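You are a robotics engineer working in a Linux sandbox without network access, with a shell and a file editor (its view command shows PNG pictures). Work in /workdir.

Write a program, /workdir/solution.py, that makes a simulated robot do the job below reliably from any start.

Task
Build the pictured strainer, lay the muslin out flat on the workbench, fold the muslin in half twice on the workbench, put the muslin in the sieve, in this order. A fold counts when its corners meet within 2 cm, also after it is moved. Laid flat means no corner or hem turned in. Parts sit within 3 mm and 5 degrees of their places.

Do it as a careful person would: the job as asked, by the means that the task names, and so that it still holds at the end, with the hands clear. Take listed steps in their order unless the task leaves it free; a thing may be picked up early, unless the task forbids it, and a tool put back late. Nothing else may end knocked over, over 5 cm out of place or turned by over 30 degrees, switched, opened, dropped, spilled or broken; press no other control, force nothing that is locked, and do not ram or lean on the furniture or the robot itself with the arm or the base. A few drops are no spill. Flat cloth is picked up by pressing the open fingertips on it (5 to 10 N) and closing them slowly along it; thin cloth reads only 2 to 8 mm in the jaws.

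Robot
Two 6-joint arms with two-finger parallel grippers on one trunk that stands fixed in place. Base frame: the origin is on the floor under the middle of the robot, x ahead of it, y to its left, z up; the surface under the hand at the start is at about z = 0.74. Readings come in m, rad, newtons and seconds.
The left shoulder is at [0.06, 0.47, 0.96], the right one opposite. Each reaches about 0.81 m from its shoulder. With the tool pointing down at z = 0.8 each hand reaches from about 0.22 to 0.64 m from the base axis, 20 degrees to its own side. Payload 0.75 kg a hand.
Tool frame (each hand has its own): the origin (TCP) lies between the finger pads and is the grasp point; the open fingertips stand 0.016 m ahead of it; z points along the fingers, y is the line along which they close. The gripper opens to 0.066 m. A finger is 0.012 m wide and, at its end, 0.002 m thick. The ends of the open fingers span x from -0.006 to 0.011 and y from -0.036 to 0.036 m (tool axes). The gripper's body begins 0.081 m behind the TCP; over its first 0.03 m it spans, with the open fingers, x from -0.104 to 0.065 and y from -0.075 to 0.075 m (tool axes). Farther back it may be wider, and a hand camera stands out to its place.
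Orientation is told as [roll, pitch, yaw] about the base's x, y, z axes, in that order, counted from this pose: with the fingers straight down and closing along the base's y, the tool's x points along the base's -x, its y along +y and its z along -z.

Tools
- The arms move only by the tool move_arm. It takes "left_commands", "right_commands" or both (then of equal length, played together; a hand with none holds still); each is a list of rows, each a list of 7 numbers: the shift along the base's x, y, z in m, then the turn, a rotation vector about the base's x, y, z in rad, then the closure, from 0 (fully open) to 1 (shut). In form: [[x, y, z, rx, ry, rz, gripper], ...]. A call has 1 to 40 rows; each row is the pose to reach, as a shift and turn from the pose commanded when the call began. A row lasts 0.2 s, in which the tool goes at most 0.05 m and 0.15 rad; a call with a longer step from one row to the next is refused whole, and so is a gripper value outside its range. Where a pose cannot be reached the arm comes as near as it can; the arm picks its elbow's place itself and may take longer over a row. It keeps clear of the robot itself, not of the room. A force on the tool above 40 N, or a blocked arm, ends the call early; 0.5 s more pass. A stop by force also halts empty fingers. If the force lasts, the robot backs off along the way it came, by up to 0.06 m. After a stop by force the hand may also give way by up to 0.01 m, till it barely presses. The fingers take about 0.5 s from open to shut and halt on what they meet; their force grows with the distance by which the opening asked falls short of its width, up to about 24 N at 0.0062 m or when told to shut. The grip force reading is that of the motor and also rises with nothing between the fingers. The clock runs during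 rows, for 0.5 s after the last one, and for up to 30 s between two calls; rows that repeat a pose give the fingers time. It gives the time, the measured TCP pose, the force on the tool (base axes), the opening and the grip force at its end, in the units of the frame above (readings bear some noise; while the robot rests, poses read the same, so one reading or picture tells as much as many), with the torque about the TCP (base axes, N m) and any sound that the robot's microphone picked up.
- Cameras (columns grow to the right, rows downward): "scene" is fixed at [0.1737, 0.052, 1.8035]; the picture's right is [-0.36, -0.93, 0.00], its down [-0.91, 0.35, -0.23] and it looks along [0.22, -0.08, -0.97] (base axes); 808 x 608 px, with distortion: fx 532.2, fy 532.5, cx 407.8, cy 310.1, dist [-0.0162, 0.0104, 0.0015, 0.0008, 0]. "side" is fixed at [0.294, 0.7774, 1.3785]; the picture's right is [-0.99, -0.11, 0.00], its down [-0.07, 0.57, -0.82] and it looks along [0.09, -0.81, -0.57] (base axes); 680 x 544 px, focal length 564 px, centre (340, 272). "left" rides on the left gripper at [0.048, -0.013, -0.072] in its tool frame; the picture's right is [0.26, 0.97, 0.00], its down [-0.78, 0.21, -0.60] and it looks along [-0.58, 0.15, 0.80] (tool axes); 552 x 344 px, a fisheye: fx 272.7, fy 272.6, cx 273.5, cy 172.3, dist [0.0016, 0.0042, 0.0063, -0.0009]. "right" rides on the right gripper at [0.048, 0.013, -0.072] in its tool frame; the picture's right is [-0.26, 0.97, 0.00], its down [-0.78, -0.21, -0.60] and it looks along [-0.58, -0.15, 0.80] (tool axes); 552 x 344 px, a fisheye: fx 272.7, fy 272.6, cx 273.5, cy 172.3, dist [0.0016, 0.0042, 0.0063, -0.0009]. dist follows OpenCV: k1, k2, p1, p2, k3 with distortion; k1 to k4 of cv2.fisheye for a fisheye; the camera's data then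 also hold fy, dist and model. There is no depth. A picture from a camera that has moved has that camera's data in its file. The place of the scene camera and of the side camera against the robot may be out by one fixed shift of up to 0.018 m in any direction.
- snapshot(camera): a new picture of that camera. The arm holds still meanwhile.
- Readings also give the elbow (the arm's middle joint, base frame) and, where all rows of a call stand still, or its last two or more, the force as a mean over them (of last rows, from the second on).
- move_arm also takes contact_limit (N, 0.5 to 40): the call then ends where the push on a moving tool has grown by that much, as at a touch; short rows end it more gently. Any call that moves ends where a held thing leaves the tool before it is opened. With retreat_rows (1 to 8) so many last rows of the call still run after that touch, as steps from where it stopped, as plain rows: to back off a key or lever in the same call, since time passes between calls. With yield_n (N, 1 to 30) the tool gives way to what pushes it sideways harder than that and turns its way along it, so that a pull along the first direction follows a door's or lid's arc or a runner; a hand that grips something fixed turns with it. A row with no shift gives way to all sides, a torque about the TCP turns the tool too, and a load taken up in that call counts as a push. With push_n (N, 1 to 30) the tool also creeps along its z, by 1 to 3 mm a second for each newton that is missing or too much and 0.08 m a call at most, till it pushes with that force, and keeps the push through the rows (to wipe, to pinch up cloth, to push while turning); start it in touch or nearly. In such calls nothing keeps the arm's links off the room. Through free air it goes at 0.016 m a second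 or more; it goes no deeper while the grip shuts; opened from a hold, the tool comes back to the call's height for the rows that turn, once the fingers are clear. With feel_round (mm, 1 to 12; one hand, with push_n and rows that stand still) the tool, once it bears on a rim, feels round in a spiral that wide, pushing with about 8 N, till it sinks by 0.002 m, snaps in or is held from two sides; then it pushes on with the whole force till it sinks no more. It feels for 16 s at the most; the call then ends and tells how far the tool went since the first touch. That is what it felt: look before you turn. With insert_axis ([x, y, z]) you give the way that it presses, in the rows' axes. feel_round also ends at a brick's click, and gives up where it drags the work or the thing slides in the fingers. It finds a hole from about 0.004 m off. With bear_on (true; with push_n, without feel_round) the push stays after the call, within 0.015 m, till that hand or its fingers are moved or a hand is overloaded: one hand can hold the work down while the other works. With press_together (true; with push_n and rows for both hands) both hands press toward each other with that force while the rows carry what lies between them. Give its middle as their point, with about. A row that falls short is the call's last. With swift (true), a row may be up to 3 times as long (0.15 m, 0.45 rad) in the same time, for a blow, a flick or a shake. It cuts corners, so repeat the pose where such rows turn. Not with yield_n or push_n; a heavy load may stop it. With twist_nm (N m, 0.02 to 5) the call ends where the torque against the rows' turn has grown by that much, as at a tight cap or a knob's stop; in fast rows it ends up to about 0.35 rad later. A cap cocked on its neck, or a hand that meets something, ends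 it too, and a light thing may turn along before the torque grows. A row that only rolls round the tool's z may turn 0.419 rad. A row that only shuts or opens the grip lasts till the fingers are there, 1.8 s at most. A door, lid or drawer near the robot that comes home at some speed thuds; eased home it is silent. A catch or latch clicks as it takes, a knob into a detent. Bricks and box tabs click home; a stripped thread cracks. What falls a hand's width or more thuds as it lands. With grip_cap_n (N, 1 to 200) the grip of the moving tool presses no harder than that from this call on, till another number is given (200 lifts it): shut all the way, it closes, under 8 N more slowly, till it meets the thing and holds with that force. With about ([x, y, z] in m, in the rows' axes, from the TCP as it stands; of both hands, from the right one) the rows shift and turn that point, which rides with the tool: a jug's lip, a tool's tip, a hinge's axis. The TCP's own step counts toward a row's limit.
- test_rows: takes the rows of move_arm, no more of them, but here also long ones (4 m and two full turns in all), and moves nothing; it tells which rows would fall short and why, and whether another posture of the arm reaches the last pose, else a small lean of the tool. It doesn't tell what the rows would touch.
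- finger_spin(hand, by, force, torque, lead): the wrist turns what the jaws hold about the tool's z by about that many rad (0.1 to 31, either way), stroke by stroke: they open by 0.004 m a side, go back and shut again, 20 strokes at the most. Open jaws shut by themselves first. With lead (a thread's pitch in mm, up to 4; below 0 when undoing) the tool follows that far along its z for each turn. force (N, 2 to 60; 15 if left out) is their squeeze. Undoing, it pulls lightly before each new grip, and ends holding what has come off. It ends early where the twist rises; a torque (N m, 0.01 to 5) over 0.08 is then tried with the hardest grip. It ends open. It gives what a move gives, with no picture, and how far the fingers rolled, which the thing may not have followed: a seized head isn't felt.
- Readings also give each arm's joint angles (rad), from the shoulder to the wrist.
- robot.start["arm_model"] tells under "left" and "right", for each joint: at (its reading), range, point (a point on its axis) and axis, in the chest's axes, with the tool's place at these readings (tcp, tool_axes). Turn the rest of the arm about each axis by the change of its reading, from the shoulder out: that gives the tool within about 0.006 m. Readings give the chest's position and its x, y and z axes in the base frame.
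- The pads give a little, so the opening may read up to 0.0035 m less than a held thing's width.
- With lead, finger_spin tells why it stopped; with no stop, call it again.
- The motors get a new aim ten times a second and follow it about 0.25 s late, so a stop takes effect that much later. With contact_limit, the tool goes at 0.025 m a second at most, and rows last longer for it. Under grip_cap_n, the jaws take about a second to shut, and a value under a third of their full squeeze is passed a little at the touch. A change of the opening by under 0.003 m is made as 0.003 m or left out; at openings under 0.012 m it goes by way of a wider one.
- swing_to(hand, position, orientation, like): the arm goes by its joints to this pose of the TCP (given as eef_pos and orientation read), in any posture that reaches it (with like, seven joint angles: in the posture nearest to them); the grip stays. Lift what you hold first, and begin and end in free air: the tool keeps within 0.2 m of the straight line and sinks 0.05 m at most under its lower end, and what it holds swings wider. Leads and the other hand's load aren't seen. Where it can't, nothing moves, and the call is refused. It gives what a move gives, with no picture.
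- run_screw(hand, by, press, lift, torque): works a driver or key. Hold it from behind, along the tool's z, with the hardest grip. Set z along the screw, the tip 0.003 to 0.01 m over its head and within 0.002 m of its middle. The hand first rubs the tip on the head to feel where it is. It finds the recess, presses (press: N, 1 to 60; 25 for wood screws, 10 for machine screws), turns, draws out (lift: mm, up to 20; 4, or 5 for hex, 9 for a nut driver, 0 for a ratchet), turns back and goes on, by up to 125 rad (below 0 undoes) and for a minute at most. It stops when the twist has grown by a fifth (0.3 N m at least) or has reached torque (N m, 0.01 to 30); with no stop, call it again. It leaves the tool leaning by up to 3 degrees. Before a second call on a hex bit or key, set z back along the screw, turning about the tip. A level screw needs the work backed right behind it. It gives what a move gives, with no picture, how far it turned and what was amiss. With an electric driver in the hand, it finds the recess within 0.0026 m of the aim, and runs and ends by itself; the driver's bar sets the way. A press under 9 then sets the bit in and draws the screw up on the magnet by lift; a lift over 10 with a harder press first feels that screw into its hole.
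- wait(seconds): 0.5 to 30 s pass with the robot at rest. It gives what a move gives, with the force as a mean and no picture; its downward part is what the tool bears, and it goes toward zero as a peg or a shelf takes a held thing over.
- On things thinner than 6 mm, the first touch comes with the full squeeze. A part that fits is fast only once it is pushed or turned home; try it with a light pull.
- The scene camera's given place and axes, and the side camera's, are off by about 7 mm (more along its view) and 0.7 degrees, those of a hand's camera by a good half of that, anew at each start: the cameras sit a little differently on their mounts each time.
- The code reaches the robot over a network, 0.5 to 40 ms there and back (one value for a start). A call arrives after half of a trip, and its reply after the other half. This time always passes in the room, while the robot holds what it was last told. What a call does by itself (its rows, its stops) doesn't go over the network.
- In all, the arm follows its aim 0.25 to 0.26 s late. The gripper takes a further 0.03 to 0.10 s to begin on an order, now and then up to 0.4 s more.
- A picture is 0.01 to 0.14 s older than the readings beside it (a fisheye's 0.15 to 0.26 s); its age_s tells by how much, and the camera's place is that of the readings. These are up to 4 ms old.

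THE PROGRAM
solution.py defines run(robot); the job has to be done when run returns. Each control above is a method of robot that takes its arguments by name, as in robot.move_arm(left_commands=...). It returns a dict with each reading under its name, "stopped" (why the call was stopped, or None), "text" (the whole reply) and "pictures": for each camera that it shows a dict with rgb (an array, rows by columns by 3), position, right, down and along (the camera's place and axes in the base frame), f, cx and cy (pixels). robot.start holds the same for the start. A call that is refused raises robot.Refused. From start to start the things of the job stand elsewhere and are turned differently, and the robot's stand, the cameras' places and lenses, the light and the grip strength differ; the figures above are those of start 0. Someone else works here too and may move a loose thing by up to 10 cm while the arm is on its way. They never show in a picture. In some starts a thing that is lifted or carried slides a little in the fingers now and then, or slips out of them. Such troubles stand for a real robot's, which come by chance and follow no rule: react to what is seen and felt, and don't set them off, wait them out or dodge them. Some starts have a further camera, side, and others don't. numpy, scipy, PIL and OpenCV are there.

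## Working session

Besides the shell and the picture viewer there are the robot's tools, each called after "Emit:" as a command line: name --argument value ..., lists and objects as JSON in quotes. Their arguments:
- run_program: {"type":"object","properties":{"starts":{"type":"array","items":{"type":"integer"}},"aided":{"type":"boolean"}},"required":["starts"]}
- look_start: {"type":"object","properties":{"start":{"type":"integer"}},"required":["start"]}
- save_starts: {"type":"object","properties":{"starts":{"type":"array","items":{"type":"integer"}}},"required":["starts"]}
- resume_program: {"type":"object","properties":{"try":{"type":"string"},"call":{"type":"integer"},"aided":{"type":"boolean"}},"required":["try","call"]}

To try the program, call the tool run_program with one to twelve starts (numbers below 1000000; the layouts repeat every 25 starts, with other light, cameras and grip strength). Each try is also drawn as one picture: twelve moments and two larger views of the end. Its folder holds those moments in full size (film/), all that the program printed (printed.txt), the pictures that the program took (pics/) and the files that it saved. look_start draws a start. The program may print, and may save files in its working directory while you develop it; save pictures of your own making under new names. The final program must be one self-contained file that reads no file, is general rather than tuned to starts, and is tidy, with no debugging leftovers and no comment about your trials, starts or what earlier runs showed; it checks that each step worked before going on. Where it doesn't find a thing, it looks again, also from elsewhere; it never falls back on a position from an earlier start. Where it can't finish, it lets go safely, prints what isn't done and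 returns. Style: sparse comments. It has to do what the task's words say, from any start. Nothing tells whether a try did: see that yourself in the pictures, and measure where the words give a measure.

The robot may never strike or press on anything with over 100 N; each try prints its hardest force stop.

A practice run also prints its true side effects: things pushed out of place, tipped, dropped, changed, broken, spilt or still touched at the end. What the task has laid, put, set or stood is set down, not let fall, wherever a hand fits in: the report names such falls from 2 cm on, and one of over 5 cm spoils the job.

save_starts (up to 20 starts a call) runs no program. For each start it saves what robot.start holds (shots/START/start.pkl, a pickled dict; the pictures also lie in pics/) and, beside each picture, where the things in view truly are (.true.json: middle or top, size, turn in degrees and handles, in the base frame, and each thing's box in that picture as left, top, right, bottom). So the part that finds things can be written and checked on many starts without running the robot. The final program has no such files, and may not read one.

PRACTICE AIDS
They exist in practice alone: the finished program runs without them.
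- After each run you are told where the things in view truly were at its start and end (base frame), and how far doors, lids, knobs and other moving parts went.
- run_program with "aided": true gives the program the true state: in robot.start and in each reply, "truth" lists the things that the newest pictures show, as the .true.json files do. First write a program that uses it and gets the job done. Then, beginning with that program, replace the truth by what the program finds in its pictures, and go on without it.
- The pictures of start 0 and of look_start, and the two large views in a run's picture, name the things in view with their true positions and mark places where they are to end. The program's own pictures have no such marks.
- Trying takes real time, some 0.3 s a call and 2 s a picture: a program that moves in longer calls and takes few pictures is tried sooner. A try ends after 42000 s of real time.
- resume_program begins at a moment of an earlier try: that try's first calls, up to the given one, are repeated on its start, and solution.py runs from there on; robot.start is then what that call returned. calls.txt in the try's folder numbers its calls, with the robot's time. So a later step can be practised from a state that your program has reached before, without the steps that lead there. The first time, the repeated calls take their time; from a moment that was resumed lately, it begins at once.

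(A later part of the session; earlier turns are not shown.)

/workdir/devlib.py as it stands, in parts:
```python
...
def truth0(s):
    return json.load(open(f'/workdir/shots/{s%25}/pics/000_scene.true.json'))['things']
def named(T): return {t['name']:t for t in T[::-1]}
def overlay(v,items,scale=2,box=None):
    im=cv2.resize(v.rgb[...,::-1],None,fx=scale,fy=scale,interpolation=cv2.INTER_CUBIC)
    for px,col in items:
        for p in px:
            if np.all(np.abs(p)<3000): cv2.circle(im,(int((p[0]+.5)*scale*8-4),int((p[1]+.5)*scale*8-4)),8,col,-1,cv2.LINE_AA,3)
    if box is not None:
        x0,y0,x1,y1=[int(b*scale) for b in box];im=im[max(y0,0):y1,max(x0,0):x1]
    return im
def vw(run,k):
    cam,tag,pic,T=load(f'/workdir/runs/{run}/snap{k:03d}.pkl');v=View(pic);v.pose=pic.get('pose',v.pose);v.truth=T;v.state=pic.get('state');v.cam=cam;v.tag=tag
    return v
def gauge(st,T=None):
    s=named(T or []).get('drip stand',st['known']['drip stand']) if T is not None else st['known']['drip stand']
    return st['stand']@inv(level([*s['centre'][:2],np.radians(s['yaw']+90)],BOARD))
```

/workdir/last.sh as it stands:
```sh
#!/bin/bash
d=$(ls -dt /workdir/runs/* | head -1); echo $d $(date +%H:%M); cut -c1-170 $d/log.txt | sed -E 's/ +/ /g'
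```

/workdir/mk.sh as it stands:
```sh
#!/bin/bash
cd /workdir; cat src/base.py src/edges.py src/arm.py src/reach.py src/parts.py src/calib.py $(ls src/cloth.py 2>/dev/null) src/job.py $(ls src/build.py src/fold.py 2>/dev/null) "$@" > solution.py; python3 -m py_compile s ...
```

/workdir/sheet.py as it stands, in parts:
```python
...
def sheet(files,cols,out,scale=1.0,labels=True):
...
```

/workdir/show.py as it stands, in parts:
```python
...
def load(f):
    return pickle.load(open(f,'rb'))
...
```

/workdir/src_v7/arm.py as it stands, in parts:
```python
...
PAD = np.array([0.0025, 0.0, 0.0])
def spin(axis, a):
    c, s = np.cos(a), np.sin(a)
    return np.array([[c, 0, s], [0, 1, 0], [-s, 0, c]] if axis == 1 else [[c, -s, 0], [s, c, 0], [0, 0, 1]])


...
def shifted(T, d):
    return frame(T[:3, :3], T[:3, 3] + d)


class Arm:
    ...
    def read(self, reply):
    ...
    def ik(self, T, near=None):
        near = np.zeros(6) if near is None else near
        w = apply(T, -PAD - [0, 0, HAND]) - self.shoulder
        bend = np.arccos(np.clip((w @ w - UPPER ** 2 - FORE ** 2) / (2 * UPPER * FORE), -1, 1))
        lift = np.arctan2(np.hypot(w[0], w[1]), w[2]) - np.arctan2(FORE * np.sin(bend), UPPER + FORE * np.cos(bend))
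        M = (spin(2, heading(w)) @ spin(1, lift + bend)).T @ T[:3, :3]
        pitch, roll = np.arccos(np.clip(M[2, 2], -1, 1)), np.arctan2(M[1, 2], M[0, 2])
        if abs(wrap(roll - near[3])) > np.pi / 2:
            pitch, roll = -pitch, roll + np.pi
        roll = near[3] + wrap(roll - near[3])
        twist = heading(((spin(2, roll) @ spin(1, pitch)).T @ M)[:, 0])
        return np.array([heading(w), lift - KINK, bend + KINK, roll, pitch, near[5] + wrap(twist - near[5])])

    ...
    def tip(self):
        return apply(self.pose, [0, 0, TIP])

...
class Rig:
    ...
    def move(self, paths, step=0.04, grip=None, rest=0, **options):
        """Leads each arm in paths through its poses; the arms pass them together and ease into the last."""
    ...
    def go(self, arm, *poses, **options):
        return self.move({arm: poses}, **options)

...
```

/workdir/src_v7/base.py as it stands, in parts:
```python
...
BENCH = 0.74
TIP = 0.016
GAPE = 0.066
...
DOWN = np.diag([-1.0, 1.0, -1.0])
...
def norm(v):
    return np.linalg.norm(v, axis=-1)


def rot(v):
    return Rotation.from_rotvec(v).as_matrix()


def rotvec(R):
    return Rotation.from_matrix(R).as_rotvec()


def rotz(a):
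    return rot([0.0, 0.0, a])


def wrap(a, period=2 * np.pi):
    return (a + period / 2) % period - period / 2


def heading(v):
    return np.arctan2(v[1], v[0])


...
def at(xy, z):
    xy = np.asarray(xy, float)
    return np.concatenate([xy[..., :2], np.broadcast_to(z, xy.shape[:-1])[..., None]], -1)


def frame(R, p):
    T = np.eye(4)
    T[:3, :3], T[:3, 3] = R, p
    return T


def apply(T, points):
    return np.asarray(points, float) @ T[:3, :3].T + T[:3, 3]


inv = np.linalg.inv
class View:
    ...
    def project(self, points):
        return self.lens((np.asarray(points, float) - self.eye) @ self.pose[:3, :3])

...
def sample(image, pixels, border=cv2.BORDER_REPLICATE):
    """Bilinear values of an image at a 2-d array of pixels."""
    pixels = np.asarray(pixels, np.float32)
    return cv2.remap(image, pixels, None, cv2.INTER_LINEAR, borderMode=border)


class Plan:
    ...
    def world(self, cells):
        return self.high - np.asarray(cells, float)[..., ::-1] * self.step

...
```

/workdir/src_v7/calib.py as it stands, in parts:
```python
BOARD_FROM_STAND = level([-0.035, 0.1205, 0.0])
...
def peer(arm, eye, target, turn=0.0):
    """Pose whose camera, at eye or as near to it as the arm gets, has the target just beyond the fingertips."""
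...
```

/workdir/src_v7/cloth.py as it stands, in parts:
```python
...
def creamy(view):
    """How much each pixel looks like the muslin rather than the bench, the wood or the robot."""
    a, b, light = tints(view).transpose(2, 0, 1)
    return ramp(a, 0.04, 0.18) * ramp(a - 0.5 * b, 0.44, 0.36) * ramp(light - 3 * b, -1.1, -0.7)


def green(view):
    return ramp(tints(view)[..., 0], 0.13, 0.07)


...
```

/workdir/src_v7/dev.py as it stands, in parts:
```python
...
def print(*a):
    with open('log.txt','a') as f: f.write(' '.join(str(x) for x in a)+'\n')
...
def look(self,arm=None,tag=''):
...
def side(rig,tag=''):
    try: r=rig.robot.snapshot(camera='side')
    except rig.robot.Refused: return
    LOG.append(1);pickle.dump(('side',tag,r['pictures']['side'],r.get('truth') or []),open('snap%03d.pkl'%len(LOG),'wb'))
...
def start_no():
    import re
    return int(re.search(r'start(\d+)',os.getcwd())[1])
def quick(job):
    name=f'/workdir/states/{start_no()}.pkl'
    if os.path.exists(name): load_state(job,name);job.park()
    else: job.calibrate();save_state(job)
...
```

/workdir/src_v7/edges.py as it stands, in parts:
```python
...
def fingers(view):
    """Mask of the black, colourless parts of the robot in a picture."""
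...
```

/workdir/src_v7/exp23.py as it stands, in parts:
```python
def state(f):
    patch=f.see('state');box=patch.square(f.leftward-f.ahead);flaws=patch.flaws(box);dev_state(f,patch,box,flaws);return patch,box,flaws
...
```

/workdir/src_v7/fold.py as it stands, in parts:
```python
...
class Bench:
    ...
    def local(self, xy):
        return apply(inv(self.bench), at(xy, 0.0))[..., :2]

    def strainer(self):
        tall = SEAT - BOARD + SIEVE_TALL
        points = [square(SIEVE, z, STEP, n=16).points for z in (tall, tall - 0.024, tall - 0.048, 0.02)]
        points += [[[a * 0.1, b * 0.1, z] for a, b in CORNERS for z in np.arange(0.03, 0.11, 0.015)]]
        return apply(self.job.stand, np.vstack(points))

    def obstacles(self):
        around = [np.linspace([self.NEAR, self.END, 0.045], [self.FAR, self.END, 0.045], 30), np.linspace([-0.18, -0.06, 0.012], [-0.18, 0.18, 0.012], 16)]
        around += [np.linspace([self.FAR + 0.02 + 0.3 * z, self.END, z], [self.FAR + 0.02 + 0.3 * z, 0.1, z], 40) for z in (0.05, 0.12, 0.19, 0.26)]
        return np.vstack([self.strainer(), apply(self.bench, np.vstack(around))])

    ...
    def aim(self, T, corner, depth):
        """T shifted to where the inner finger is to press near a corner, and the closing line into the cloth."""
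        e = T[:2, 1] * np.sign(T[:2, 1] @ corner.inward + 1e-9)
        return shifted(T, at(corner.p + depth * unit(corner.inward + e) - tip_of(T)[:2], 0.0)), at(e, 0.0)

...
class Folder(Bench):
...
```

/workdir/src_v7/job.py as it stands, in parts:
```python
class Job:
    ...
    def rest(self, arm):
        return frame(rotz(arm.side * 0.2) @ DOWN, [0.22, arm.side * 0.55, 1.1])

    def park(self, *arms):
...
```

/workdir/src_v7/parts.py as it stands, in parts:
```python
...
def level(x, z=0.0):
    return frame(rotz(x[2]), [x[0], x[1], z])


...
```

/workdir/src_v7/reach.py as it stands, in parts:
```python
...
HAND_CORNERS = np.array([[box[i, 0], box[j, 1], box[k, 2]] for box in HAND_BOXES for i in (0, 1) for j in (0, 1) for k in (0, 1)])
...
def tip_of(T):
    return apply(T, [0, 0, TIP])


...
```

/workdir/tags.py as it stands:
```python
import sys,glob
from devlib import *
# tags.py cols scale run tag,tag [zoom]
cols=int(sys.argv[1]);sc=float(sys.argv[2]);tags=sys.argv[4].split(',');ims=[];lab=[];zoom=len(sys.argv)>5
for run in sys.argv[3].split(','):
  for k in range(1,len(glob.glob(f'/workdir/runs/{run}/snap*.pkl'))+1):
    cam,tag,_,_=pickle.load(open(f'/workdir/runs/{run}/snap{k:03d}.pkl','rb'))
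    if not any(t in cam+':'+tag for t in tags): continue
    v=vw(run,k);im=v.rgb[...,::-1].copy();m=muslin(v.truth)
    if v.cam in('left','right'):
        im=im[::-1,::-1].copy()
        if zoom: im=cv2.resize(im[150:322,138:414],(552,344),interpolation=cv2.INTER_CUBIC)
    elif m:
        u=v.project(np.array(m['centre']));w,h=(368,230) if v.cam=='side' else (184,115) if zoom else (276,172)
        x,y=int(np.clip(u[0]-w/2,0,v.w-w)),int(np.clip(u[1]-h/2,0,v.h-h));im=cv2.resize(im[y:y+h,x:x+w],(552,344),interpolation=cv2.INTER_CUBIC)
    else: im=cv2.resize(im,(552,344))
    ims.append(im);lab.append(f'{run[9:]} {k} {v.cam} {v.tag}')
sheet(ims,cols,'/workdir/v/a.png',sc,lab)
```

```bash
cd /workdir && grep -n "def tints" -B1 -A8 src/*.py | head -24; cat > t42.py <<'E'
from devlib import *
ims=[];lab=[]
for run in ('048_start7','048_start4','048_start9','048_start3','048_start10'):
    st=pickle.load(open(f'runs/{run}/state.pkl','rb'));s=int(run.split('start')[1]);wb=named(truth0(s))['workbench']
    G=gauge(st,truth0(s));B=G@level([*wb['top'][:2],np.radians(wb['yaw']-90)],BENCH);B=B@level([-wb['size'][1]/2,0,0],0)
    bench=st['board']@inv(BOARD_FROM_STAND);e=apply(inv(bench),apply(B,[[0,.2,0],[0,-.1,0]]));print(run,'edge in board frame',(e[:,:2]*1000).round(1).ravel())
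    n=0
    for k in range(1,len(glob.glob(f'runs/{run}/snap*.pkl'))+1):
        cam,tag,_,_=pickle.load(open(f'runs/{run}/snap{k:03d}.pkl','rb'))
        if tag!='low' or cam!='left' or n>1: continue
        n+=1;v=vw(run,k);tip=apply(inv(B),tip_of(v.state['left']['pose']));eye=apply(inv(B),v.eye)
        u,w=np.meshgrid(np.arange(.06,-.06,-.0005),tip[1]+np.arange(.13,-.07,-.0005),indexing='ij')
        px=v.project(apply(B,np.stack([u,w,0*u],-1)));im=sample(v.rgb,px,cv2.BORDER_CONSTANT)[...,::-1].copy()
        g=sample(np.float32(green(v)),px,cv2.BORDER_CONSTANT);c=sample(np.float32(creamy(v)),px,cv2.BORDER_CONSTANT)
        im[120,::4]=(0,0,255);m=np.uint8(np.dstack([sample(np.float32(fingers(v)),px),g,c])*255)
        print(k,(eye*1000).round()-[0,round(tip[1]*1000),0])
        if n==1: ims+=[im,m];lab+=[run[4:]+f' {k}','']
sheet(ims,4,'v/a.png',0.9,lab)
E
python3 t42.py
```

```text
src/parts.py-131-
src/parts.py:132:def tints(view):
src/parts.py-133-    """Redness, blueness and brightness of each pixel, counted from those of the green bench."""
src/parts.py-134-    if not hasattr(view, 'tint'):
src/parts.py-135-        log = np.log(cv2.GaussianBlur(view.rgb.astype(np.float32), (0, 0), 0.8) + 8)
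src/parts.py-136-        t = np.dstack([log[..., 0] - log[..., 1], log[..., 2] - log[..., 1], log[..., 1]])
src/parts.py-137-        green = (t[..., 0] + t[..., 1] < -0.17) & (t[..., 0] < -0.05) & (t[..., 1] < 0.05) & (t[..., 2] > 4.0)
src/parts.py-138-        view.tint = t - (np.median(t[green], 0) if green.sum() > 500 else np.float32([-0.2, -0.14, 5.0]))
src/parts.py-139-    return view.tint
src/parts.py-140-
048_start7 edge in board frame [-231.9  -64.6 -231.7 -364.6]
132 [-61.  34. 115.]
133 [-65.  35.  73.]
048_start4 edge in board frame [-235.4  -64.8 -235.6 -364.8]
135 [-57.  37. 123.]
136 [-60.  39.  88.]
048_start9 edge in board frame [-236.2  -66.  -235.7 -366. ]
264 [-41.  53. 126.]
265 [-39.  56. 105.]
048_start3 edge in board frame [-233.7  -65.6 -233.8 -365.6]
152 [-70.  32. 118.]
153 [-70.  33.  76.]
048_start10 edge in board frame [-234.2  -65.8 -233.6 -365.8]
189 [-59.  39. 130.]
190 [-61.  39. 103.]
```

View /workdir/v/a.png

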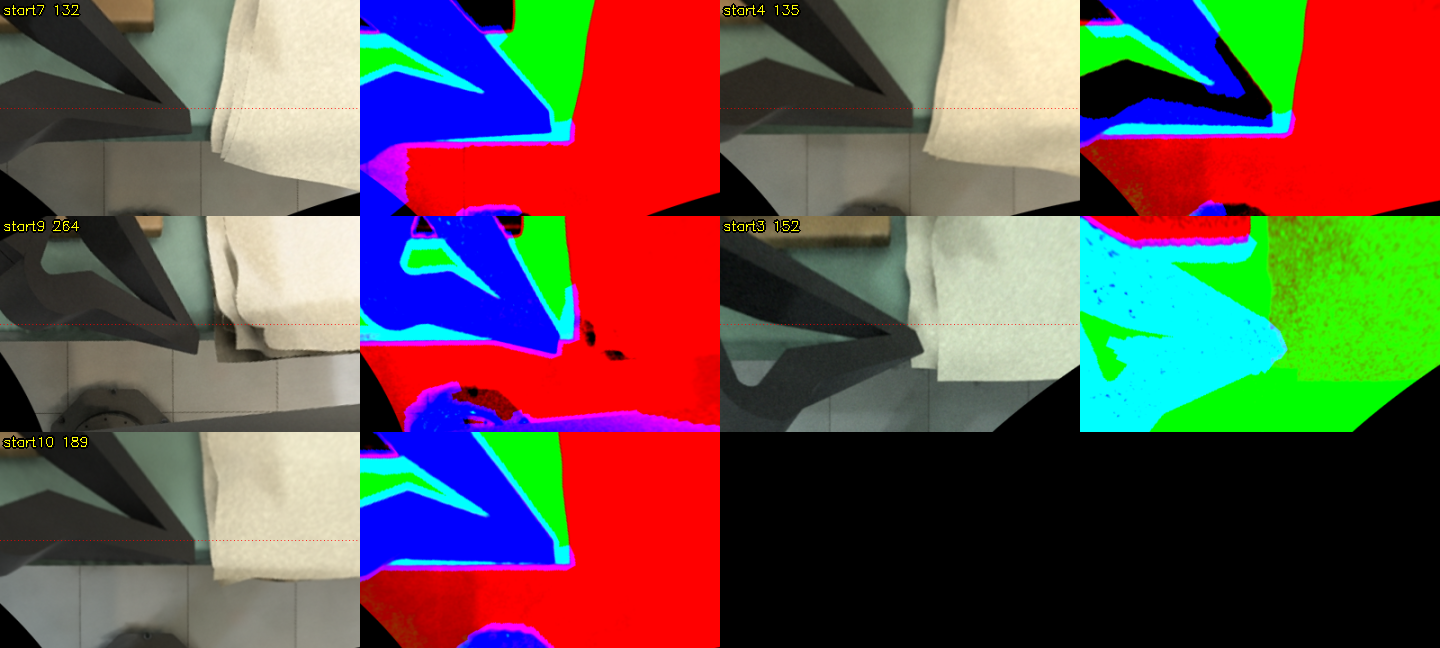

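```bash
cd /workdir && cat > t43.py <<'E'
from devlib import *
for run in ('048_start7','048_start4','048_start9','048_start3','048_start10'):
    st=pickle.load(open(f'runs/{run}/state.pkl','rb'));s=int(run.split('start')[1]);wb=named(truth0(s))['workbench']
    G=gauge(st,truth0(s));B=G@level([*wb['top'][:2],np.radians(wb['yaw']-90)],BENCH);B=B@level([-wb['size'][1]/2,0,0],0)
    n=0
    for k in range(1,len(glob.glob(f'runs/{run}/snap*.pkl'))+1):
        cam,tag,_,_=pickle.load(open(f'runs/{run}/snap{k:03d}.pkl','rb'))
        if tag!='low' or cam!='left' or n>1: continue
        n+=1;v=vw(run,k);a=v.state['left'];T=a['pose'];low=apply(T,[0,a['width']/2,TIP])
        print(run[4:],k,'low tip',(apply(inv(B),low)*1000).round()[[0,2]],'xy',low[:2].round(3),'z',(B[:3,:3].T@T[:3,2]).round(2),'x',(B[:3,:3].T@T[:3,0]).round(2),'q',a['q'].round(2),'minx',apply(T,HAND_CORNERS[8:])[:,0].min().round(3))
E
python3 t43.py; grep -h "would meet" runs/048_start10/printed.txt runs/048_start10/calls.txt | head -2 | cut -c1-400; grep -n "meet" -r runs/040*/log.txt | head -3
```

```text
start7 132 low tip [-16.  22.] xy [ 0.26  -0.109] z [ 0.05 -0.56 -0.83] x [-1.   -0.1   0.01] q [-1.21  0.85  1.28 -0.29  0.45 -1.03] minx 0.187
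start7 133 low tip [-21. -20.] xy [ 0.257 -0.136] z [ 0.04 -0.56 -0.82] x [-1.   -0.09  0.02] q [-1.23  1.01  1.1  -0.27  0.46 -1.08] minx 0.184
start4 135 low tip [-14.  26.] xy [ 0.253 -0.062] z [-0.   -0.56 -0.83] x [-1.  0.  0.] q [-1.12  0.71  1.54 -0.64  0.45 -0.65] minx 0.185
start4 136 low tip [-17.  -8.] xy [ 0.25  -0.088] z [ 0.   -0.58 -0.81] x [-1.   -0.01  0.  ] q [-1.14  0.83  1.43 -0.7   0.4  -0.61] minx 0.182
start9 264 low tip [-15.  18.] xy [ 0.209 -0.134] z [-0.29 -0.59 -0.75] x [-0.96  0.2   0.22] q [-1.13  1.    1.04 -0.9   0.81 -0.47] minx 0.168
start9 265 low tip [-11.  -2.] xy [ 0.21  -0.169] z [-0.28 -0.62 -0.74] x [-0.96  0.2   0.19] q [-1.15  1.15  0.79 -0.87  0.83 -0.54] minx 0.168
start3 152 low tip [-20.  23.] xy [ 0.295 -0.119] z [ 0.25 -0.59 -0.77] x [-0.92 -0.4   0.01] q [-1.2   0.86  1.27  0.09  0.28 -1.73] minx 0.186
start3 153 low tip [-19. -18.] xy [ 0.296 -0.148] z [ 0.25 -0.59 -0.76] x [-0.92 -0.4   0.  ] q [-1.22  1.04  1.08  0.12  0.29 -1.77] minx 0.186
start10 189 low tip [-17.  30.] xy [ 0.239 -0.069] z [-0.04 -0.57 -0.82] x [-1.   -0.    0.05] q [-1.2   0.71  1.52 -0.57  0.44 -0.7 ] minx 0.174
start10 190 low tip [-20.   3.] xy [ 0.236 -0.067] z [-0.04 -0.56 -0.83] x [-1.    0.01  0.05] q [-1.2   0.77  1.52 -0.63  0.4  -0.63] minx 0.172
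21:   SHORT 503.4 pinch<take<take_stack<carry< left row 6: the arm would meet the 
22:   SHORT 504.2 pinch<take<take_stack<carry< left row 1: the arm would meet the 
23:   SHORT 505.4 pinch<take<take_stack<carry< left row 1: the arm would meet the 
```

```bash
cd /workdir && cat > src/exp25.py <<'E'

def run(robot):
    job=Job(robot);rig=job.rig;quick(job);L,R=rig.arms
    def rows(arm,poses):
        out=[]
        for T in poses:
            C=shifted(T,-T[:3,:3]@PAD);out.append([*map(float,(C-arm.aim)[:3,3]),*map(float,rotvec(C[:3,:3]@arm.aim[:3,:3].T)),0.1])
        return out
    first=True
    for arm,ys in ((L,(0.15,0.05,-0.05,-0.1,-0.15,-0.2)),(R,(-0.15,-0.25,-0.35,-0.45))):
        for y in ys:
            Rm=rot([-arm.side*0.7,0,0])@DOWN
            poses=[frame(Rm,np.array([x,y,0.745])-TIP*Rm[:,2]) for x in np.arange(0.27,0.15,-0.004)]
            rig.go(arm,shifted(poses[0],[0,0,0.25]),step=0.048,grip=0.1)
            r=robot.test_rows(**{arm.name+'_commands':rows(arm,poses)})
            print(arm.name,y,r['text'][:700 if first else 230]);first=False
        job.park(arm)
    # finger pictures
    T=frame(rot([-1.2,0,0])@DOWN,[0.33,0.0,1.02]);rig.go(L,T,grip=0.0,step=0.048)
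    mid=apply(T,[0,0,-0.02])
    for spinby in (0,np.pi/2,-np.pi/2):
        rig.move({L:[T@frame(rotz(spinby),[0,0,0])],R:[peer(R,mid+[0.0,-0.06,0.15],mid)]},step=0.048,grip=0.0)
        rig.look(R,'finger');side(rig,'finger')
E
./mk.sh src/dev.py src/exp25.py; grep -n "def peer" -A14 src/calib.py; python3 -c "
import cv2;im=cv2.imread('/workdir/shots/9/pics/000_scene.png');cv2.imwrite('/workdir/v/a.png',im[200:,:])"
```

```text
18:def peer(arm, eye, target, turn=0.0):
19-    """Pose whose camera, at eye or as near to it as the arm gets, has the target just beyond the fingertips."""
20-    eye = np.array(eye, float)
21-    for _ in range(30):
22-        R = rotz(arm.bearing(eye) + turn) @ DOWN
23-        gaze, want = R @ unit([-0.35, 0.1 * arm.side, 0.93]), unit(target - eye)
24-        R = rot(unit(np.cross(gaze, want)) * np.arccos(np.clip(gaze @ want, -1, 1))) @ R
25-        T = frame(R, eye - R @ arm.mount[:3, 3])
26-        if arm.reaches(T, 0.08):
27-            break
28-        eye[:2] -= 0.015 * toward(arm.bearing(eye))
29-    return T
30-
31-
32-def resect(view, outline, pose, span):
```

View /workdir/v/a.png

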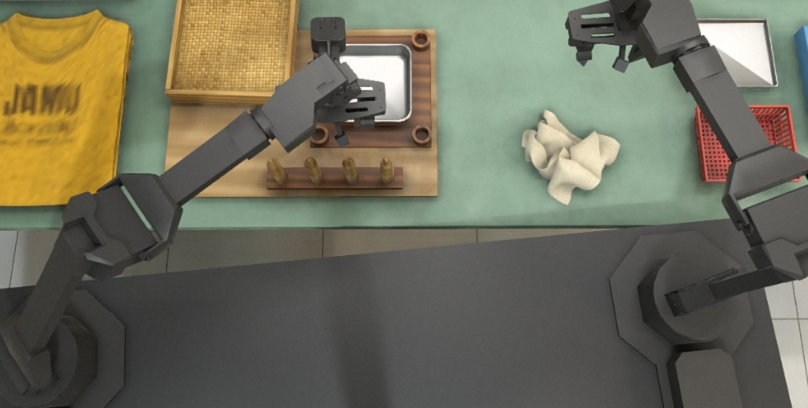

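```bash
cd /workdir && cat > t44.py <<'E'
from devlib import *
out=[]
for s in range(25):
    t=named(truth0(s))['drip stand'];S=level([*t['centre'][:2],np.radians(t['yaw']+90)],BENCH)
    a,b,c=apply(S,[[-.234,-.16,0],[-.234,-.43,0],[-.234+.16,-.15,0]])
    out.append((round(b[0],3),s,round(a[0],3),round(a[1],2),round(t['yaw']+90),round(norm(a[:2]-[.06,.47]),2),round(norm(c[:2]-[.06,.47]),2)))
print('xR s xL yL yaw reachL reachMid')
for o in sorted(out): print(*o)
E
python3 t44.py
```

```text
xR s xL yL yaw reachL reachMid
0.204 9 0.228 -0.17 -5 0.66 0.72
0.225 22 0.254 -0.11 -6 0.61 0.68
0.238 12 0.256 -0.14 -4 0.64 0.71
0.247 20 0.257 0.03 -2 0.48 0.56
0.249 8 0.263 -0.11 -3 0.62 0.68
0.25 24 0.254 -0.08 -1 0.58 0.65
0.252 0 0.247 -0.13 1 0.63 0.68
0.253 18 0.244 -0.1 2 0.6 0.65
0.254 5 0.258 0.02 -1 0.5 0.57
0.255 10 0.246 -0.06 2 0.56 0.62
0.258 19 0.253 -0.11 1 0.61 0.67
0.258 21 0.244 -0.06 3 0.56 0.62
0.271 11 0.266 0.02 1 0.49 0.57
0.271 14 0.271 0.04 0 0.48 0.56
0.272 1 0.296 -0.15 -5 0.67 0.74
0.275 16 0.266 0.04 2 0.48 0.55
0.28 4 0.266 -0.05 3 0.56 0.62
0.28 7 0.271 -0.13 2 0.64 0.7
0.283 6 0.264 -0.18 4 0.68 0.72
0.284 13 0.256 -0.05 6 0.55 0.61
0.287 2 0.301 0.08 -3 0.46 0.56
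0.293 15 0.279 -0.18 3 0.68 0.73
0.303 17 0.275 -0.05 6 0.57 0.62
0.316 3 0.316 -0.15 0 0.67 0.74
0.317 23 0.284 -0.04 7 0.55 0.61
```

Emit:
run_program --starts '[9]' --aided true

```text
start 9: the program ran to its end; ended at 47 s after 43 calls; force stops 0; side effects: none; picture: runs/049_start9/film.png
truly, at the start (base frame, m): bamboo leg middle [0.329, 0.134, 0.81], turned 85.0 degrees; bamboo leg middle [0.324, 0.074, 0.81], turned 85.0 degrees; bamboo leg middle [0.318, 0.014, 0.81], turned 85.0 degrees; bamboo leg middle [0.313, -0.046, 0.81], turned 85.0 degrees; sieve middle [0.579, 0.204, 0.772], turned -97.0 degrees; muslin middle [0.324, -0.351, 0.758], its own corners [[0.412, -0.332, 0.745], [0.351, -0.282, 0.741], [0.24, -0.344, 0.743], [0.33, -0.441, 0.74]], 21% lying open; workbench top [0.559, -0.304, 0.74], turned 85.0 degrees; sieve top [0.579, 0.204, 0.772], turned 83.0 degrees; parts board middle [0.451, 0.092, 0.75], turned -95.0 degrees; drip stand middle [0.475, -0.03, 0.771], turned -95.0 degrees; basket middle [0.307, -0.653, 0.765], turned -95.0 degrees; steel platter middle [0.481, -0.669, 0.752], turned -95.0 degrees
truly, at the end (base frame, m): bamboo leg middle [0.329, 0.134, 0.81], turned 85.0 degrees; bamboo leg middle [0.324, 0.074, 0.81], turned 85.0 degrees; bamboo leg middle [0.318, 0.014, 0.81], turned 85.0 degrees; bamboo leg middle [0.313, -0.046, 0.81], turned 85.0 degrees; sieve middle [0.579, 0.204, 0.772], turned -97.0 degrees; muslin middle [0.324, -0.351, 0.758], its own corners [[0.412, -0.332, 0.745], [0.351, -0.282, 0.741], [0.24, -0.344, 0.743], [0.33, -0.441, 0.74]], 21% lying open; workbench top [0.559, -0.304, 0.74], turned 85.0 degrees; sieve top [0.579, 0.204, 0.772], turned 83.0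 degrees; drip stand middle [0.475, -0.03, 0.771], turned -95.0 degrees; parts board middle [0.451, 0.092, 0.75], turned -95.0 degrees
```

```bash
cd /workdir && cat runs/049_start9/log.txt | cut -c1-760; python3 tags.py 3 0.9 049_start9 finger
```

```text
left 0.15 left hand would fall short: row 10, 11, 12, 13, 14, 15, 16, 17, 18, 19, 20, 21, 22, 23, 24, 25, 26, 27, 28, 29, 30, 31 (row 10: the arm would meet the robot's body; short by 0.006 m and 0.0 rad; no clear posture reaches the last pose from here)
left 0.05 left hand would fall short: row 10, 11, 12, 13, 14, 15, 16, 17, 18, 19, 20, 21, 22, 23, 24, 25, 26, 27, 28, 29, 30, 31 (row 10: the arm would meet the robot's body; short by 0.006 m and 0.0 rad; no clear posture reaches the last p
left -0.05 left hand would fall short: row 10, 11, 12, 13, 14, 15, 16, 17, 18, 19, 20, 21, 22, 23, 24, 25, 26, 27, 28, 29, 30, 31 (row 10: the arm would meet the robot's body; short by 0.006 m and 0.0 rad; no clear posture reaches the last p
left -0.1 left hand would fall short: row 10, 11, 12, 13, 14, 15, 16, 17, 18, 19, 20, 21, 22, 23, 24, 25, 26, 27, 28, 29, 30, 31 (row 10: the arm would meet the robot's body; short by 0.006 m and 0.0 rad; no clear posture reaches the last p
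left -0.15 left hand would fall short: row 10, 11, 12, 13, 14, 15, 16, 17, 18, 19, 20, 21, 22, 23, 24, 25, 26, 27, 28, 29, 30, 31 (row 10: the arm would meet the robot's body; short by 0.006 m and 0.0 rad; no clear posture reaches the last p
left -0.2 left hand would fall short: row 10, 11, 12, 13, 14, 15, 16, 17, 18, 19, 20, 21, 22, 23, 24, 25, 26, 27, 28, 29, 30, 31 (row 10: the arm would meet the robot's body; short by 0.006 m and 0.0 rad; no clear posture reaches the last p
right -0.15 right hand would fall short: row 10, 11, 12, 13, 14, 15, 16, 17, 18, 19, 20, 21, 22, 23, 24, 25, 26, 27, 28, 29, 30, 31 (row 10: the arm would meet the robot's body; short by 0.006 m and 0.0 rad; no clear posture reaches the last 
right -0.25 right hand would fall short: row 10, 11, 12, 13, 14, 15, 16, 17, 18, 19, 20, 21, 22, 23, 24, 25, 26, 27, 28, 29, 30, 31 (row 10: the arm would meet the robot's body; short by 0.006 m and 0.0 rad; no clear posture reaches the last 
right -0.35 right hand would fall short: row 10, 11, 12, 13, 14, 15, 16, 17, 18, 19, 20, 21, 22, 23, 24, 25, 26, 27, 28, 29, 30, 31 (row 10: the arm would meet the robot's body; short by 0.006 m and 0.0 rad; no clear posture reaches the last 
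right -0.45 right hand would fall short: row 10, 11, 12, 13, 14, 15, 16, 17, 18, 19, 20, 21, 22, 23, 24, 25, 26, 27, 28, 29, 30, 31 (row 10: the arm would meet the robot's body; short by 0.006 m and 0.0 rad; no clear posture reaches the last 
   SHORT 40.6 _run_code<_run_module_as_mai left row 11: joint 6 at its end (1 
   SHORT 41.3 _run_code<_run_module_as_mai left row 1: joint 6 at its end (1 i
   SHORT 42.1 _run_code<_run_module_as_mai left row 1: joint 6 at its end (1 i
   SHORT 42.8 _run_code<_run_module_as_mai left row 1: joint 6 at its end (1 i
   SHORT 43.5 _run_code<_run_module_as_mai left row 1: joint 6 at its end (1 i
   SHORT 44.2 _run_code<_run_module_as_mai left row 1: joint 6 at its end (1 i
   SHORT 44.9 _run_code<_run_module_as_mai left row 1: joint 6 at its end (1 i
   SHORT 45.8 _run_code<_run_module_as_mai left row 1: joint 6 at its end (1 i
   SHORT 46.6 _run_code<_run_module_as_mai left row 1: joint 6 at its end (1 i
```

View /workdir/v/a.png

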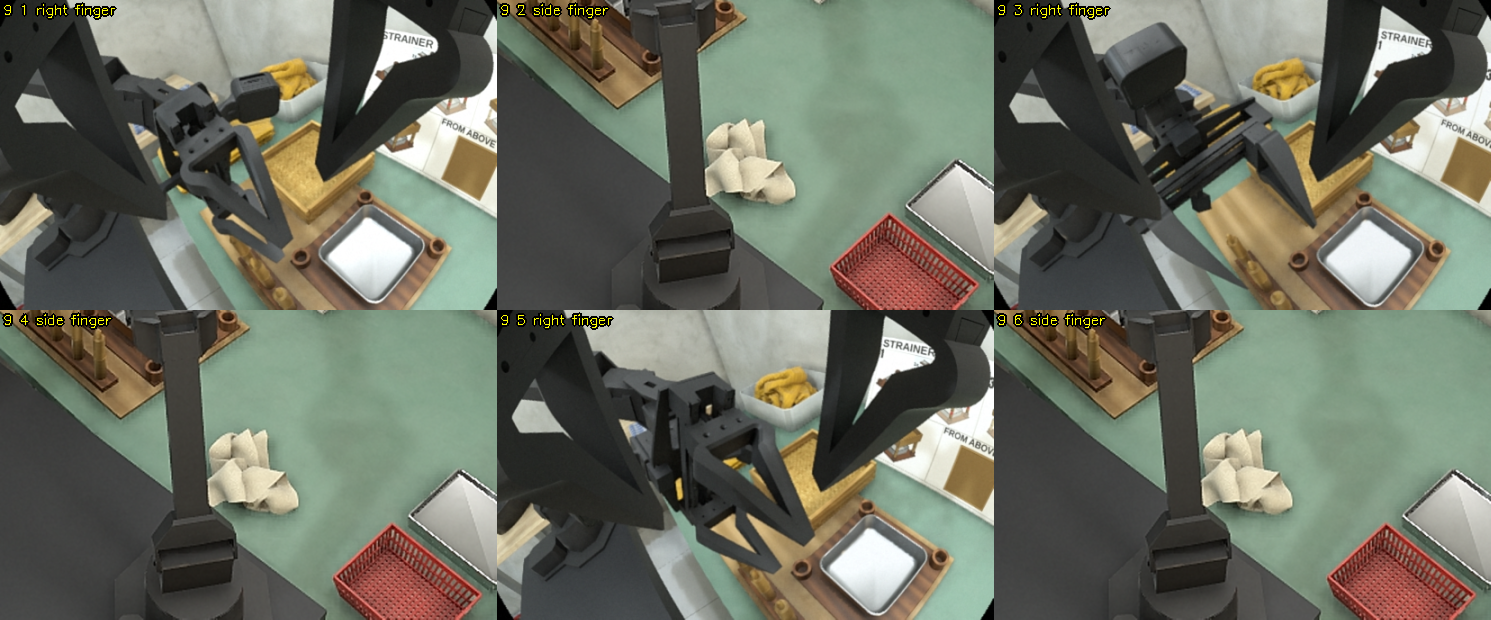

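```bash
cd /workdir; for s in 4 3 7 10; do echo "== $s"; grep -E "^state|slide|smooth|relay|spread|pinch H|held|RAW1|half" runs/048_start$s/log.txt | sed -E 's/np.int64//g; s/ +/ /g; s/\[ /[/g; s/ at \[.*//; s/ slide 4.*/ IRON/' | cut -c1-80 | awk '/RAW1/{print; exit} {print}'; done
```

```text
== 4
state 230 0.23 # 91
 spread 0
 slide 2 [-154 47]
 pinch H0 l1.7 t8 s-5 r2.4 t18 s5 # 97
state 271 0.79 47/11z2 93/111z8 0/4z1 3/5z1
 IRON
state 287 0.96 0/5z5 0/2z5 0/5z1 4/5z1
 pinch H0 l1.7 t9 s-108 r1.7 t13 s5 # 104
 half [9 4] seen [21 38 -15 -231] off [14 -6 9 -2] # 106
 held L [-7 -20] [-14 -18] R [14 11] [19 4]
RAW1 317 L [-14 -11] R [6 3] z [7 17 10 1] # 114
== 3
state 263 0.22 # 89
 spread 0
 slide 2 [-37 104]
 pinch H0 l1.8 t15 s-5 r1.8 t6 s5 # 95
 SHORT 291.3 lead<draw<lay<spread<flatten left row 3: the arm is stretched; s
state 301 0.69 96/121z5 87/63z1 0/7z1 49/43z9
 IRON
state 315 0.71 83/98z4 89/76z1 0/8z1 26/21z11
 IRON
state 330 0.69 87/95z4 97/82z1 11/6z1 19/14z11
 spread 1
 slide 2 [-50 88]
state 377 0.97 0/10z0 0/4z11 0/5z1 14/24z1
 IRON
state 391 0.96 3/7z1 4/3z1 0/6z1 13/23z1
 smooth r
state 410 0.96 3/7z1 3/3z1 0/5z1 12/22z1
 pinch H0 l1.8 t12 s7 r1.4 t15 s5 # 113
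 half [7 14] seen [12 16 -6 -254] off [24 -14 1 1] # 115
 held L [3 3] [3 12] R [23 12] [23 5]
RAW1 436 L [-2 0] R [3 4] z [12 15 3 1] # 123
== 7
state 249 0.24 # 85
 spread 0
 slide 2 [-60 73]
 pinch H0 l2.5 t10 s-5 r1.9 t25 s5 # 91
state 285 0.88 19/12z8 34/35z1 0/4z1 35/30z9
 IRON
state 300 0.95 9/8z10 10/15z1 0/2z1 6/10z10
 smooth l
 smooth r
state 323 0.94 10/7z8 4/13z1 0/1z1 8/12z10
 STOP 335.1 stroke<pinch<take<take_edge< in row 2 (left hand): the held thing le
 pinch H0 l0.0 t26 s-5 r1.6 t12 s5 # 99
 pinch H1 l2.0 t10 s1 # 101
 half [2 0] seen [15 17 -18 -253] off [8 3 1 6] # 103
 held L [19 -20] [18 -17] R [25 7] [23 5]
RAW1 358 L [2 -21] R [1 7] z [1 14 7 1] # 111
== 10
state 228 0.27 # 82
 spread 0
 slide 2 [-108 22]
 pinch H0 l6.0 t12 s-5 r1.5 t17 s5 # 89
state 272 0.98 10/3z1 0/4z9 0/11z1 2/13z17
 IRON
state 289 0.95 7/2z1 2/6z5 0/11z1 1/15z17
 pinch H0 l1.9 t6 s-5 r1.8 t19 s5 # 98
 half [1 0] seen [25 0 27 -273] off [3 2 -3 4] # 100
 held L [14 -8] [12 -2] R [12 15] [14 15]
RAW1 314 L [3 4] R [-17 19] z [1 3 11 4] # 108
```

```bash
cd /workdir && cat > t45.py <<'E'
from devlib import *
ims=[];lab=[]
for run,k in (('048_start7',133),('048_start4',136),('048_start9',265),('048_start3',153)):
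    st=pickle.load(open(f'runs/{run}/state.pkl','rb'));s=int(run.split('start')[1]);wb=named(truth0(s))['workbench']
    G=gauge(st,truth0(s));B=G@level([*wb['top'][:2],np.radians(wb['yaw']-90)],BENCH);B=B@level([-wb['size'][1]/2,0,0],0)
    v=vw(run,k);a=v.state['left'];T=a['pose'];w=apply(inv(B),T[:3,3])[1]
    f=np.array([[x*(0.006+0.12*b),y*a['width']/2,TIP-b] for x in(-1,1) for y in(-1,1) for b in np.arange(0,.04,.004)])
    e=[v.project(apply(B,np.linspace([0,w-.1,z],[0,w+.12,z],60))) for z in (0,-.037)]
    im=overlay(v,[(v.project(apply(T,f)),(0,255,255)),(e[0],(0,0,255)),(e[1],(255,0,255))],2)[::-1,::-1][200:560,100:840]
    ims.append(im.copy());lab.append(run)
sheet(ims,2,'v/a.png',1,lab)
E
python3 t45.py
```

```text
(no output)
```

View /workdir/v/a.png

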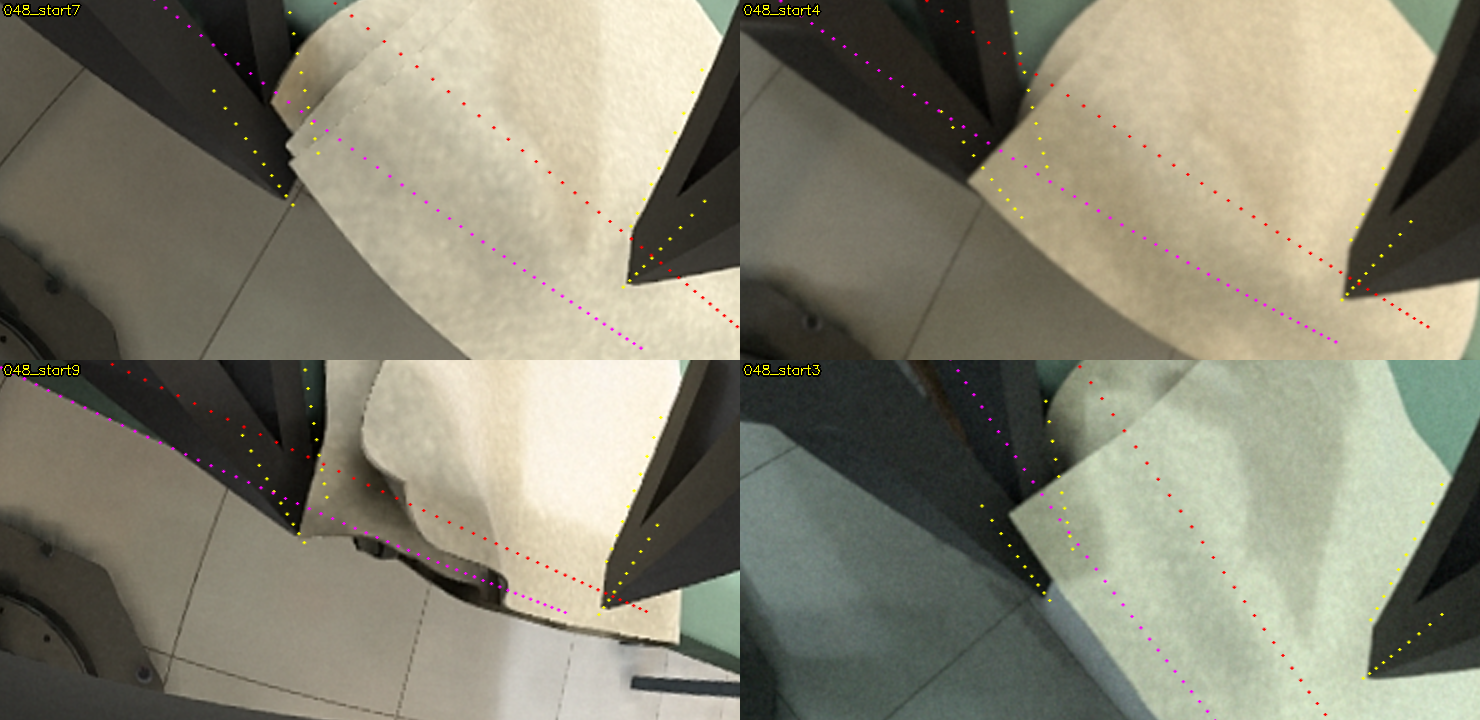

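```bash
cd /workdir && python3 - <<'E'
import re
s=open('src/arm.py').read()
s=s.replace("""        near = np.zeros(6) if near is None else near
        w = apply""","""        near, most = (np.zeros(6), 2.3) if near is None else (near, np.pi / 2)
        w = apply""").replace("if abs(wrap(roll - near[3])) > np.pi / 2:","if abs(wrap(roll - near[3])) > most:")
open('src/arm.py','w').write(s)
E
cat > src/exp25.py <<'E'

def run(robot):
    job=Job(robot);rig=job.rig;quick(job);L,R=rig.arms;f=Folder(job);f.hands.obstacles=f.hands.obstacles[len(f.strainer()):]
    def rows(arm,poses):
        out=[]
        for T in poses:
            C=shifted(T,-T[:3,:3]@PAD);out.append([*map(float,(C-arm.aim)[:3,3]),*map(float,rotvec(C[:3,:3]@arm.aim[:3,:3].T)),0.1])
        return out
    def att(arm,yaw,roll,slant): return rotz(arm.side*yaw)@spin(1,roll)@rot([-arm.side*slant,0,0])@DOWN
    data=[]
    if start_no()==3:
      for arm,y in ((L,0.0),(R,-0.4)):
        rig.go(arm,frame(att(arm,0,0.2,0.6),[0.28,y,1.0]),step=0.048,grip=0.1)
        for yaw,roll,slant in itertools.product((-.3,0,.3),(0,.2,.4,.6),(.5,.8)):
            if arm is R and yaw: continue
            Rm=att(arm,yaw,roll,slant);xs=np.arange(0.29,0.135,-0.004)
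            t=robot.test_rows(**{arm.name+'_commands':rows(arm,[frame(Rm,np.array([x,y,0.745])-TIP*Rm[:,2]) for x in xs])})['text']
            m=re.search(r'\(row (\d+): (.*?); short by ([\d.]+) m and ([\d.]+)',t)
            if m:
                x=xs[int(m[1])-1]+float(m[3]);P=apply(frame(Rm,np.array([x,y,0.745])-TIP*Rm[:,2]),HAND_CORNERS[8:])
                print(arm.name[0],yaw,roll,slant,m[2][-8:],m[3],round(x,3),round(P[P[:,2]<.89,0].min(),3))
            else: print(arm.name,yaw,roll,slant,t[:100])
        job.park(arm)
    for arm,w in ((R,-0.43),(L,-0.2)):
        Rm=rotz(heading(f.ahead))@att(arm,0,0.12,0.6)
        def pose(u,z): return frame(Rm,at(f.world([-0.234+u,w]),BENCH+z)-TIP*Rm[:,2]-arm.side*0.03*Rm[:,1])
        def low():
            p=apply(arm.pose,[0,arm.side*arm.width/2,TIP]);return np.round([1000*(f.local(p[:2])[0]+0.234),1000*(p[2]-BENCH)],1)
        rig.go(arm,pose(0,0.25),pose(-0.02,0.03),step=0.04,grip=1-0.06/GAPE);rig.look(arm,'hover');print(arm.name,low(),arm.q.round(2))
        for d in (0.008,0.016,0.026):
            rig.go(arm,pose(-0.028,0.0),pose(-0.028,-d),step=0.012);a=low();rig.look(arm,'out')
            rig.go(arm,pose(-0.002,-d),step=0.004,gain=0);rig.look(arm,'touch');print(' ',d,a,low(),arm.force)
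            rig.go(arm,pose(-0.025,-d),step=0.012,gain=0)
        rig.go(arm,pose(-0.02,0.03),pose(0,0.25),job.rest(arm))
E
./mk.sh src/dev.py src/exp25.py
```

```text
(no output)
```

Emit:
run_program --starts '[3,2,7]' --aided true

```text
start 3: the program ran to its end; ended at 87 s after 121 calls; force stops 2, the hardest at 44 N; side effects: none; picture: runs/050_start3/film.png
truly, at the start (base frame, m): bamboo leg middle [0.389, 0.159, 0.81], turned 90.0 degrees; bamboo leg middle [0.389, 0.099, 0.81], turned 90.0 degrees; bamboo leg middle [0.39, 0.039, 0.81], turned 90.0 degrees; bamboo leg middle [0.39, -0.021, 0.81], turned 90.0 degrees; sieve middle [0.617, 0.281, 0.772], turned -86.0 degrees; muslin middle [0.439, -0.291, 0.76], its own corners [[0.523, -0.286, 0.746], [0.464, -0.236, 0.741], [0.362, -0.235, 0.741], [0.435, -0.39, 0.741]], 22% lying open; workbench top [0.66, -0.255, 0.74], turned 90.0 degrees; sieve top [0.617, 0.281, 0.772], turned 94.0 degrees; parts board middle [0.514, 0.13, 0.75], turned -90.0 degrees; drip stand middle [0.55, 0.01, 0.771], turned -90.0 degrees; basket middle [0.442, -0.626, 0.765], turned -90.0 degrees
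truly, at the end (base frame, m): bamboo leg middle [0.389, 0.159, 0.81], turned 90.0 degrees; bamboo leg middle [0.389, 0.099, 0.81], turned 90.0 degrees; bamboo leg middle [0.39, 0.039, 0.81], turned 90.0 degrees; bamboo leg middle [0.39, -0.021, 0.81], turned 90.0 degrees; sieve middle [0.617, 0.281, 0.772], turned -86.0 degrees; muslin middle [0.439, -0.291, 0.76], its own corners [[0.523, -0.286, 0.746], [0.464, -0.236, 0.741], [0.362, -0.235, 0.741], [0.435, -0.39, 0.741]], 22% lying open; workbench top [0.66, -0.255, 0.74], turned 90.0 degrees; sieve top [0.617, 0.281, 0.772], turned 94.0 degrees; basket middle [0.442, -0.626, 0.765], turned -90.0 degrees; folded yellow t-shirt middle [0.521, 0.581, 0.769], turned -89.0 degrees; folded yellow t-shirt middle [0.539, 0.586, 0.749], turned -91.0 degrees

start 2: the program ran to its end; ended at 47 s after 38 calls; force stops 5, the hardest at 41 N; side effects: none; picture: runs/050_start2/film.png
truly, at the start (base frame, m): bamboo leg middle [0.392, 0.387, 0.81], turned 87.0 degrees; bamboo leg middle [0.389, 0.327, 0.81], turned 87.0 degrees; bamboo leg middle [0.385, 0.267, 0.81], turned 87.0 degrees; bamboo leg middle [0.382, 0.207, 0.81], turned 87.0 degrees; sieve middle [0.557, 0.467, 0.772], turned -93.0 degrees; muslin middle [0.46, -0.065, 0.761], its own corners [[0.55, -0.058, 0.748], [0.495, -0.015, 0.741], [0.384, -0.01, 0.741], [0.458, -0.168, 0.741]], 22% lying open; workbench top [0.637, -0.043, 0.74], turned 87.0 degrees; sieve top [0.557, 0.467, 0.772], turned 87.0 degrees; parts board middle [0.515, 0.35, 0.75], turned -93.0 degrees; drip stand middle [0.543, 0.228, 0.771], turned -93.0 degrees; basket middle [0.397, -0.4, 0.765], turned -93.0 degrees
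truly, at the end (base frame, m): bamboo leg middle [0.392, 0.387, 0.81], turned 87.0 degrees; bamboo leg middle [0.389, 0.327, 0.81], turned 87.0 degrees; bamboo leg middle [0.385, 0.267, 0.81], turned 87.0 degrees; bamboo leg middle [0.382, 0.207, 0.81], turned 87.0 degrees; sieve middle [0.557, 0.467, 0.772], turned -93.0 degrees; muslin middle [0.46, -0.065, 0.761], its own corners [[0.55, -0.058, 0.748], [0.495, -0.015, 0.741], [0.384, -0.01, 0.741], [0.458, -0.168, 0.741]], 22% lying open; workbench top [0.637, -0.043, 0.74], turned 87.0 degrees; sieve top [0.557, 0.467, 0.772], turned 87.0 degrees; yellow key middle [0.416, -0.666, 0.773], slid to -0.0 (shut 0.0, open 0.002); basket middle [0.397, -0.4, 0.765], turned -93.0 degrees; pouch middle [0.375, -0.774, 0.759]; small balance middle [0.496, -0.621, 0.772], turned -93.0 degrees
truly, parts that move: yellow key slides from 0 (shut) to 2 (open) mm: -0 at the start, -0 to -0 on the way, -0 at the end

start 7: the program ran to its end; ended at 56 s after 52 calls; force stops 2, the hardest at 40 N; side effects: none; picture: runs/050_start7/film.png
truly, at the start (base frame, m): bamboo leg middle [0.333, 0.177, 0.81], turned 92.0 degrees; bamboo leg middle [0.335, 0.117, 0.81], turned 92.0 degrees; bamboo leg middle [0.338, 0.057, 0.81], turned 92.0 degrees; bamboo leg middle [0.341, -0.003, 0.81], turned 92.0 degrees; sieve middle [0.527, 0.3, 0.772], turned -179.0 degrees; muslin middle [0.421, -0.257, 0.759], its own corners [[0.503, -0.301, 0.753], [0.475, -0.23, 0.741], [0.354, -0.194, 0.743], [0.378, -0.354, 0.741]], 24% lying open; workbench top [0.62, -0.226, 0.74], turned 92.0 degrees; sieve top [0.527, 0.3, 0.772], turned 1.0 degrees; parts board middle [0.459, 0.152, 0.75], turned -88.0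 degrees; drip stand middle [0.499, 0.034, 0.771], turned -88.0 degrees; basket middle [0.417, -0.605, 0.765], turned -88.0 degrees; steel platter middle [0.592, -0.598, 0.752], turned -88.0 degrees
truly, at the end (base frame, m): bamboo leg middle [0.333, 0.177, 0.81], turned 92.0 degrees; bamboo leg middle [0.335, 0.117, 0.81], turned 92.0 degrees; bamboo leg middle [0.338, 0.057, 0.81], turned 92.0 degrees; bamboo leg middle [0.341, -0.003, 0.81], turned 92.0 degrees; sieve middle [0.527, 0.3, 0.772], turned -179.0 degrees; muslin middle [0.421, -0.257, 0.759], its own corners [[0.503, -0.301, 0.753], [0.475, -0.23, 0.741], [0.354, -0.194, 0.743], [0.378, -0.354, 0.741]], 24% lying open; workbench top [0.62, -0.226, 0.74], turned 92.0 degrees; sieve top [0.527, 0.3, 0.772], turned 1.0 degrees; folded yellow t-shirt middle [0.448, 0.603, 0.769], turned -86.0 degrees; folded yellow t-shirt middle [0.465, 0.609, 0.749], turned -89.0 degrees; basket middle [0.417, -0.605, 0.765], turned -88.0 degrees
```

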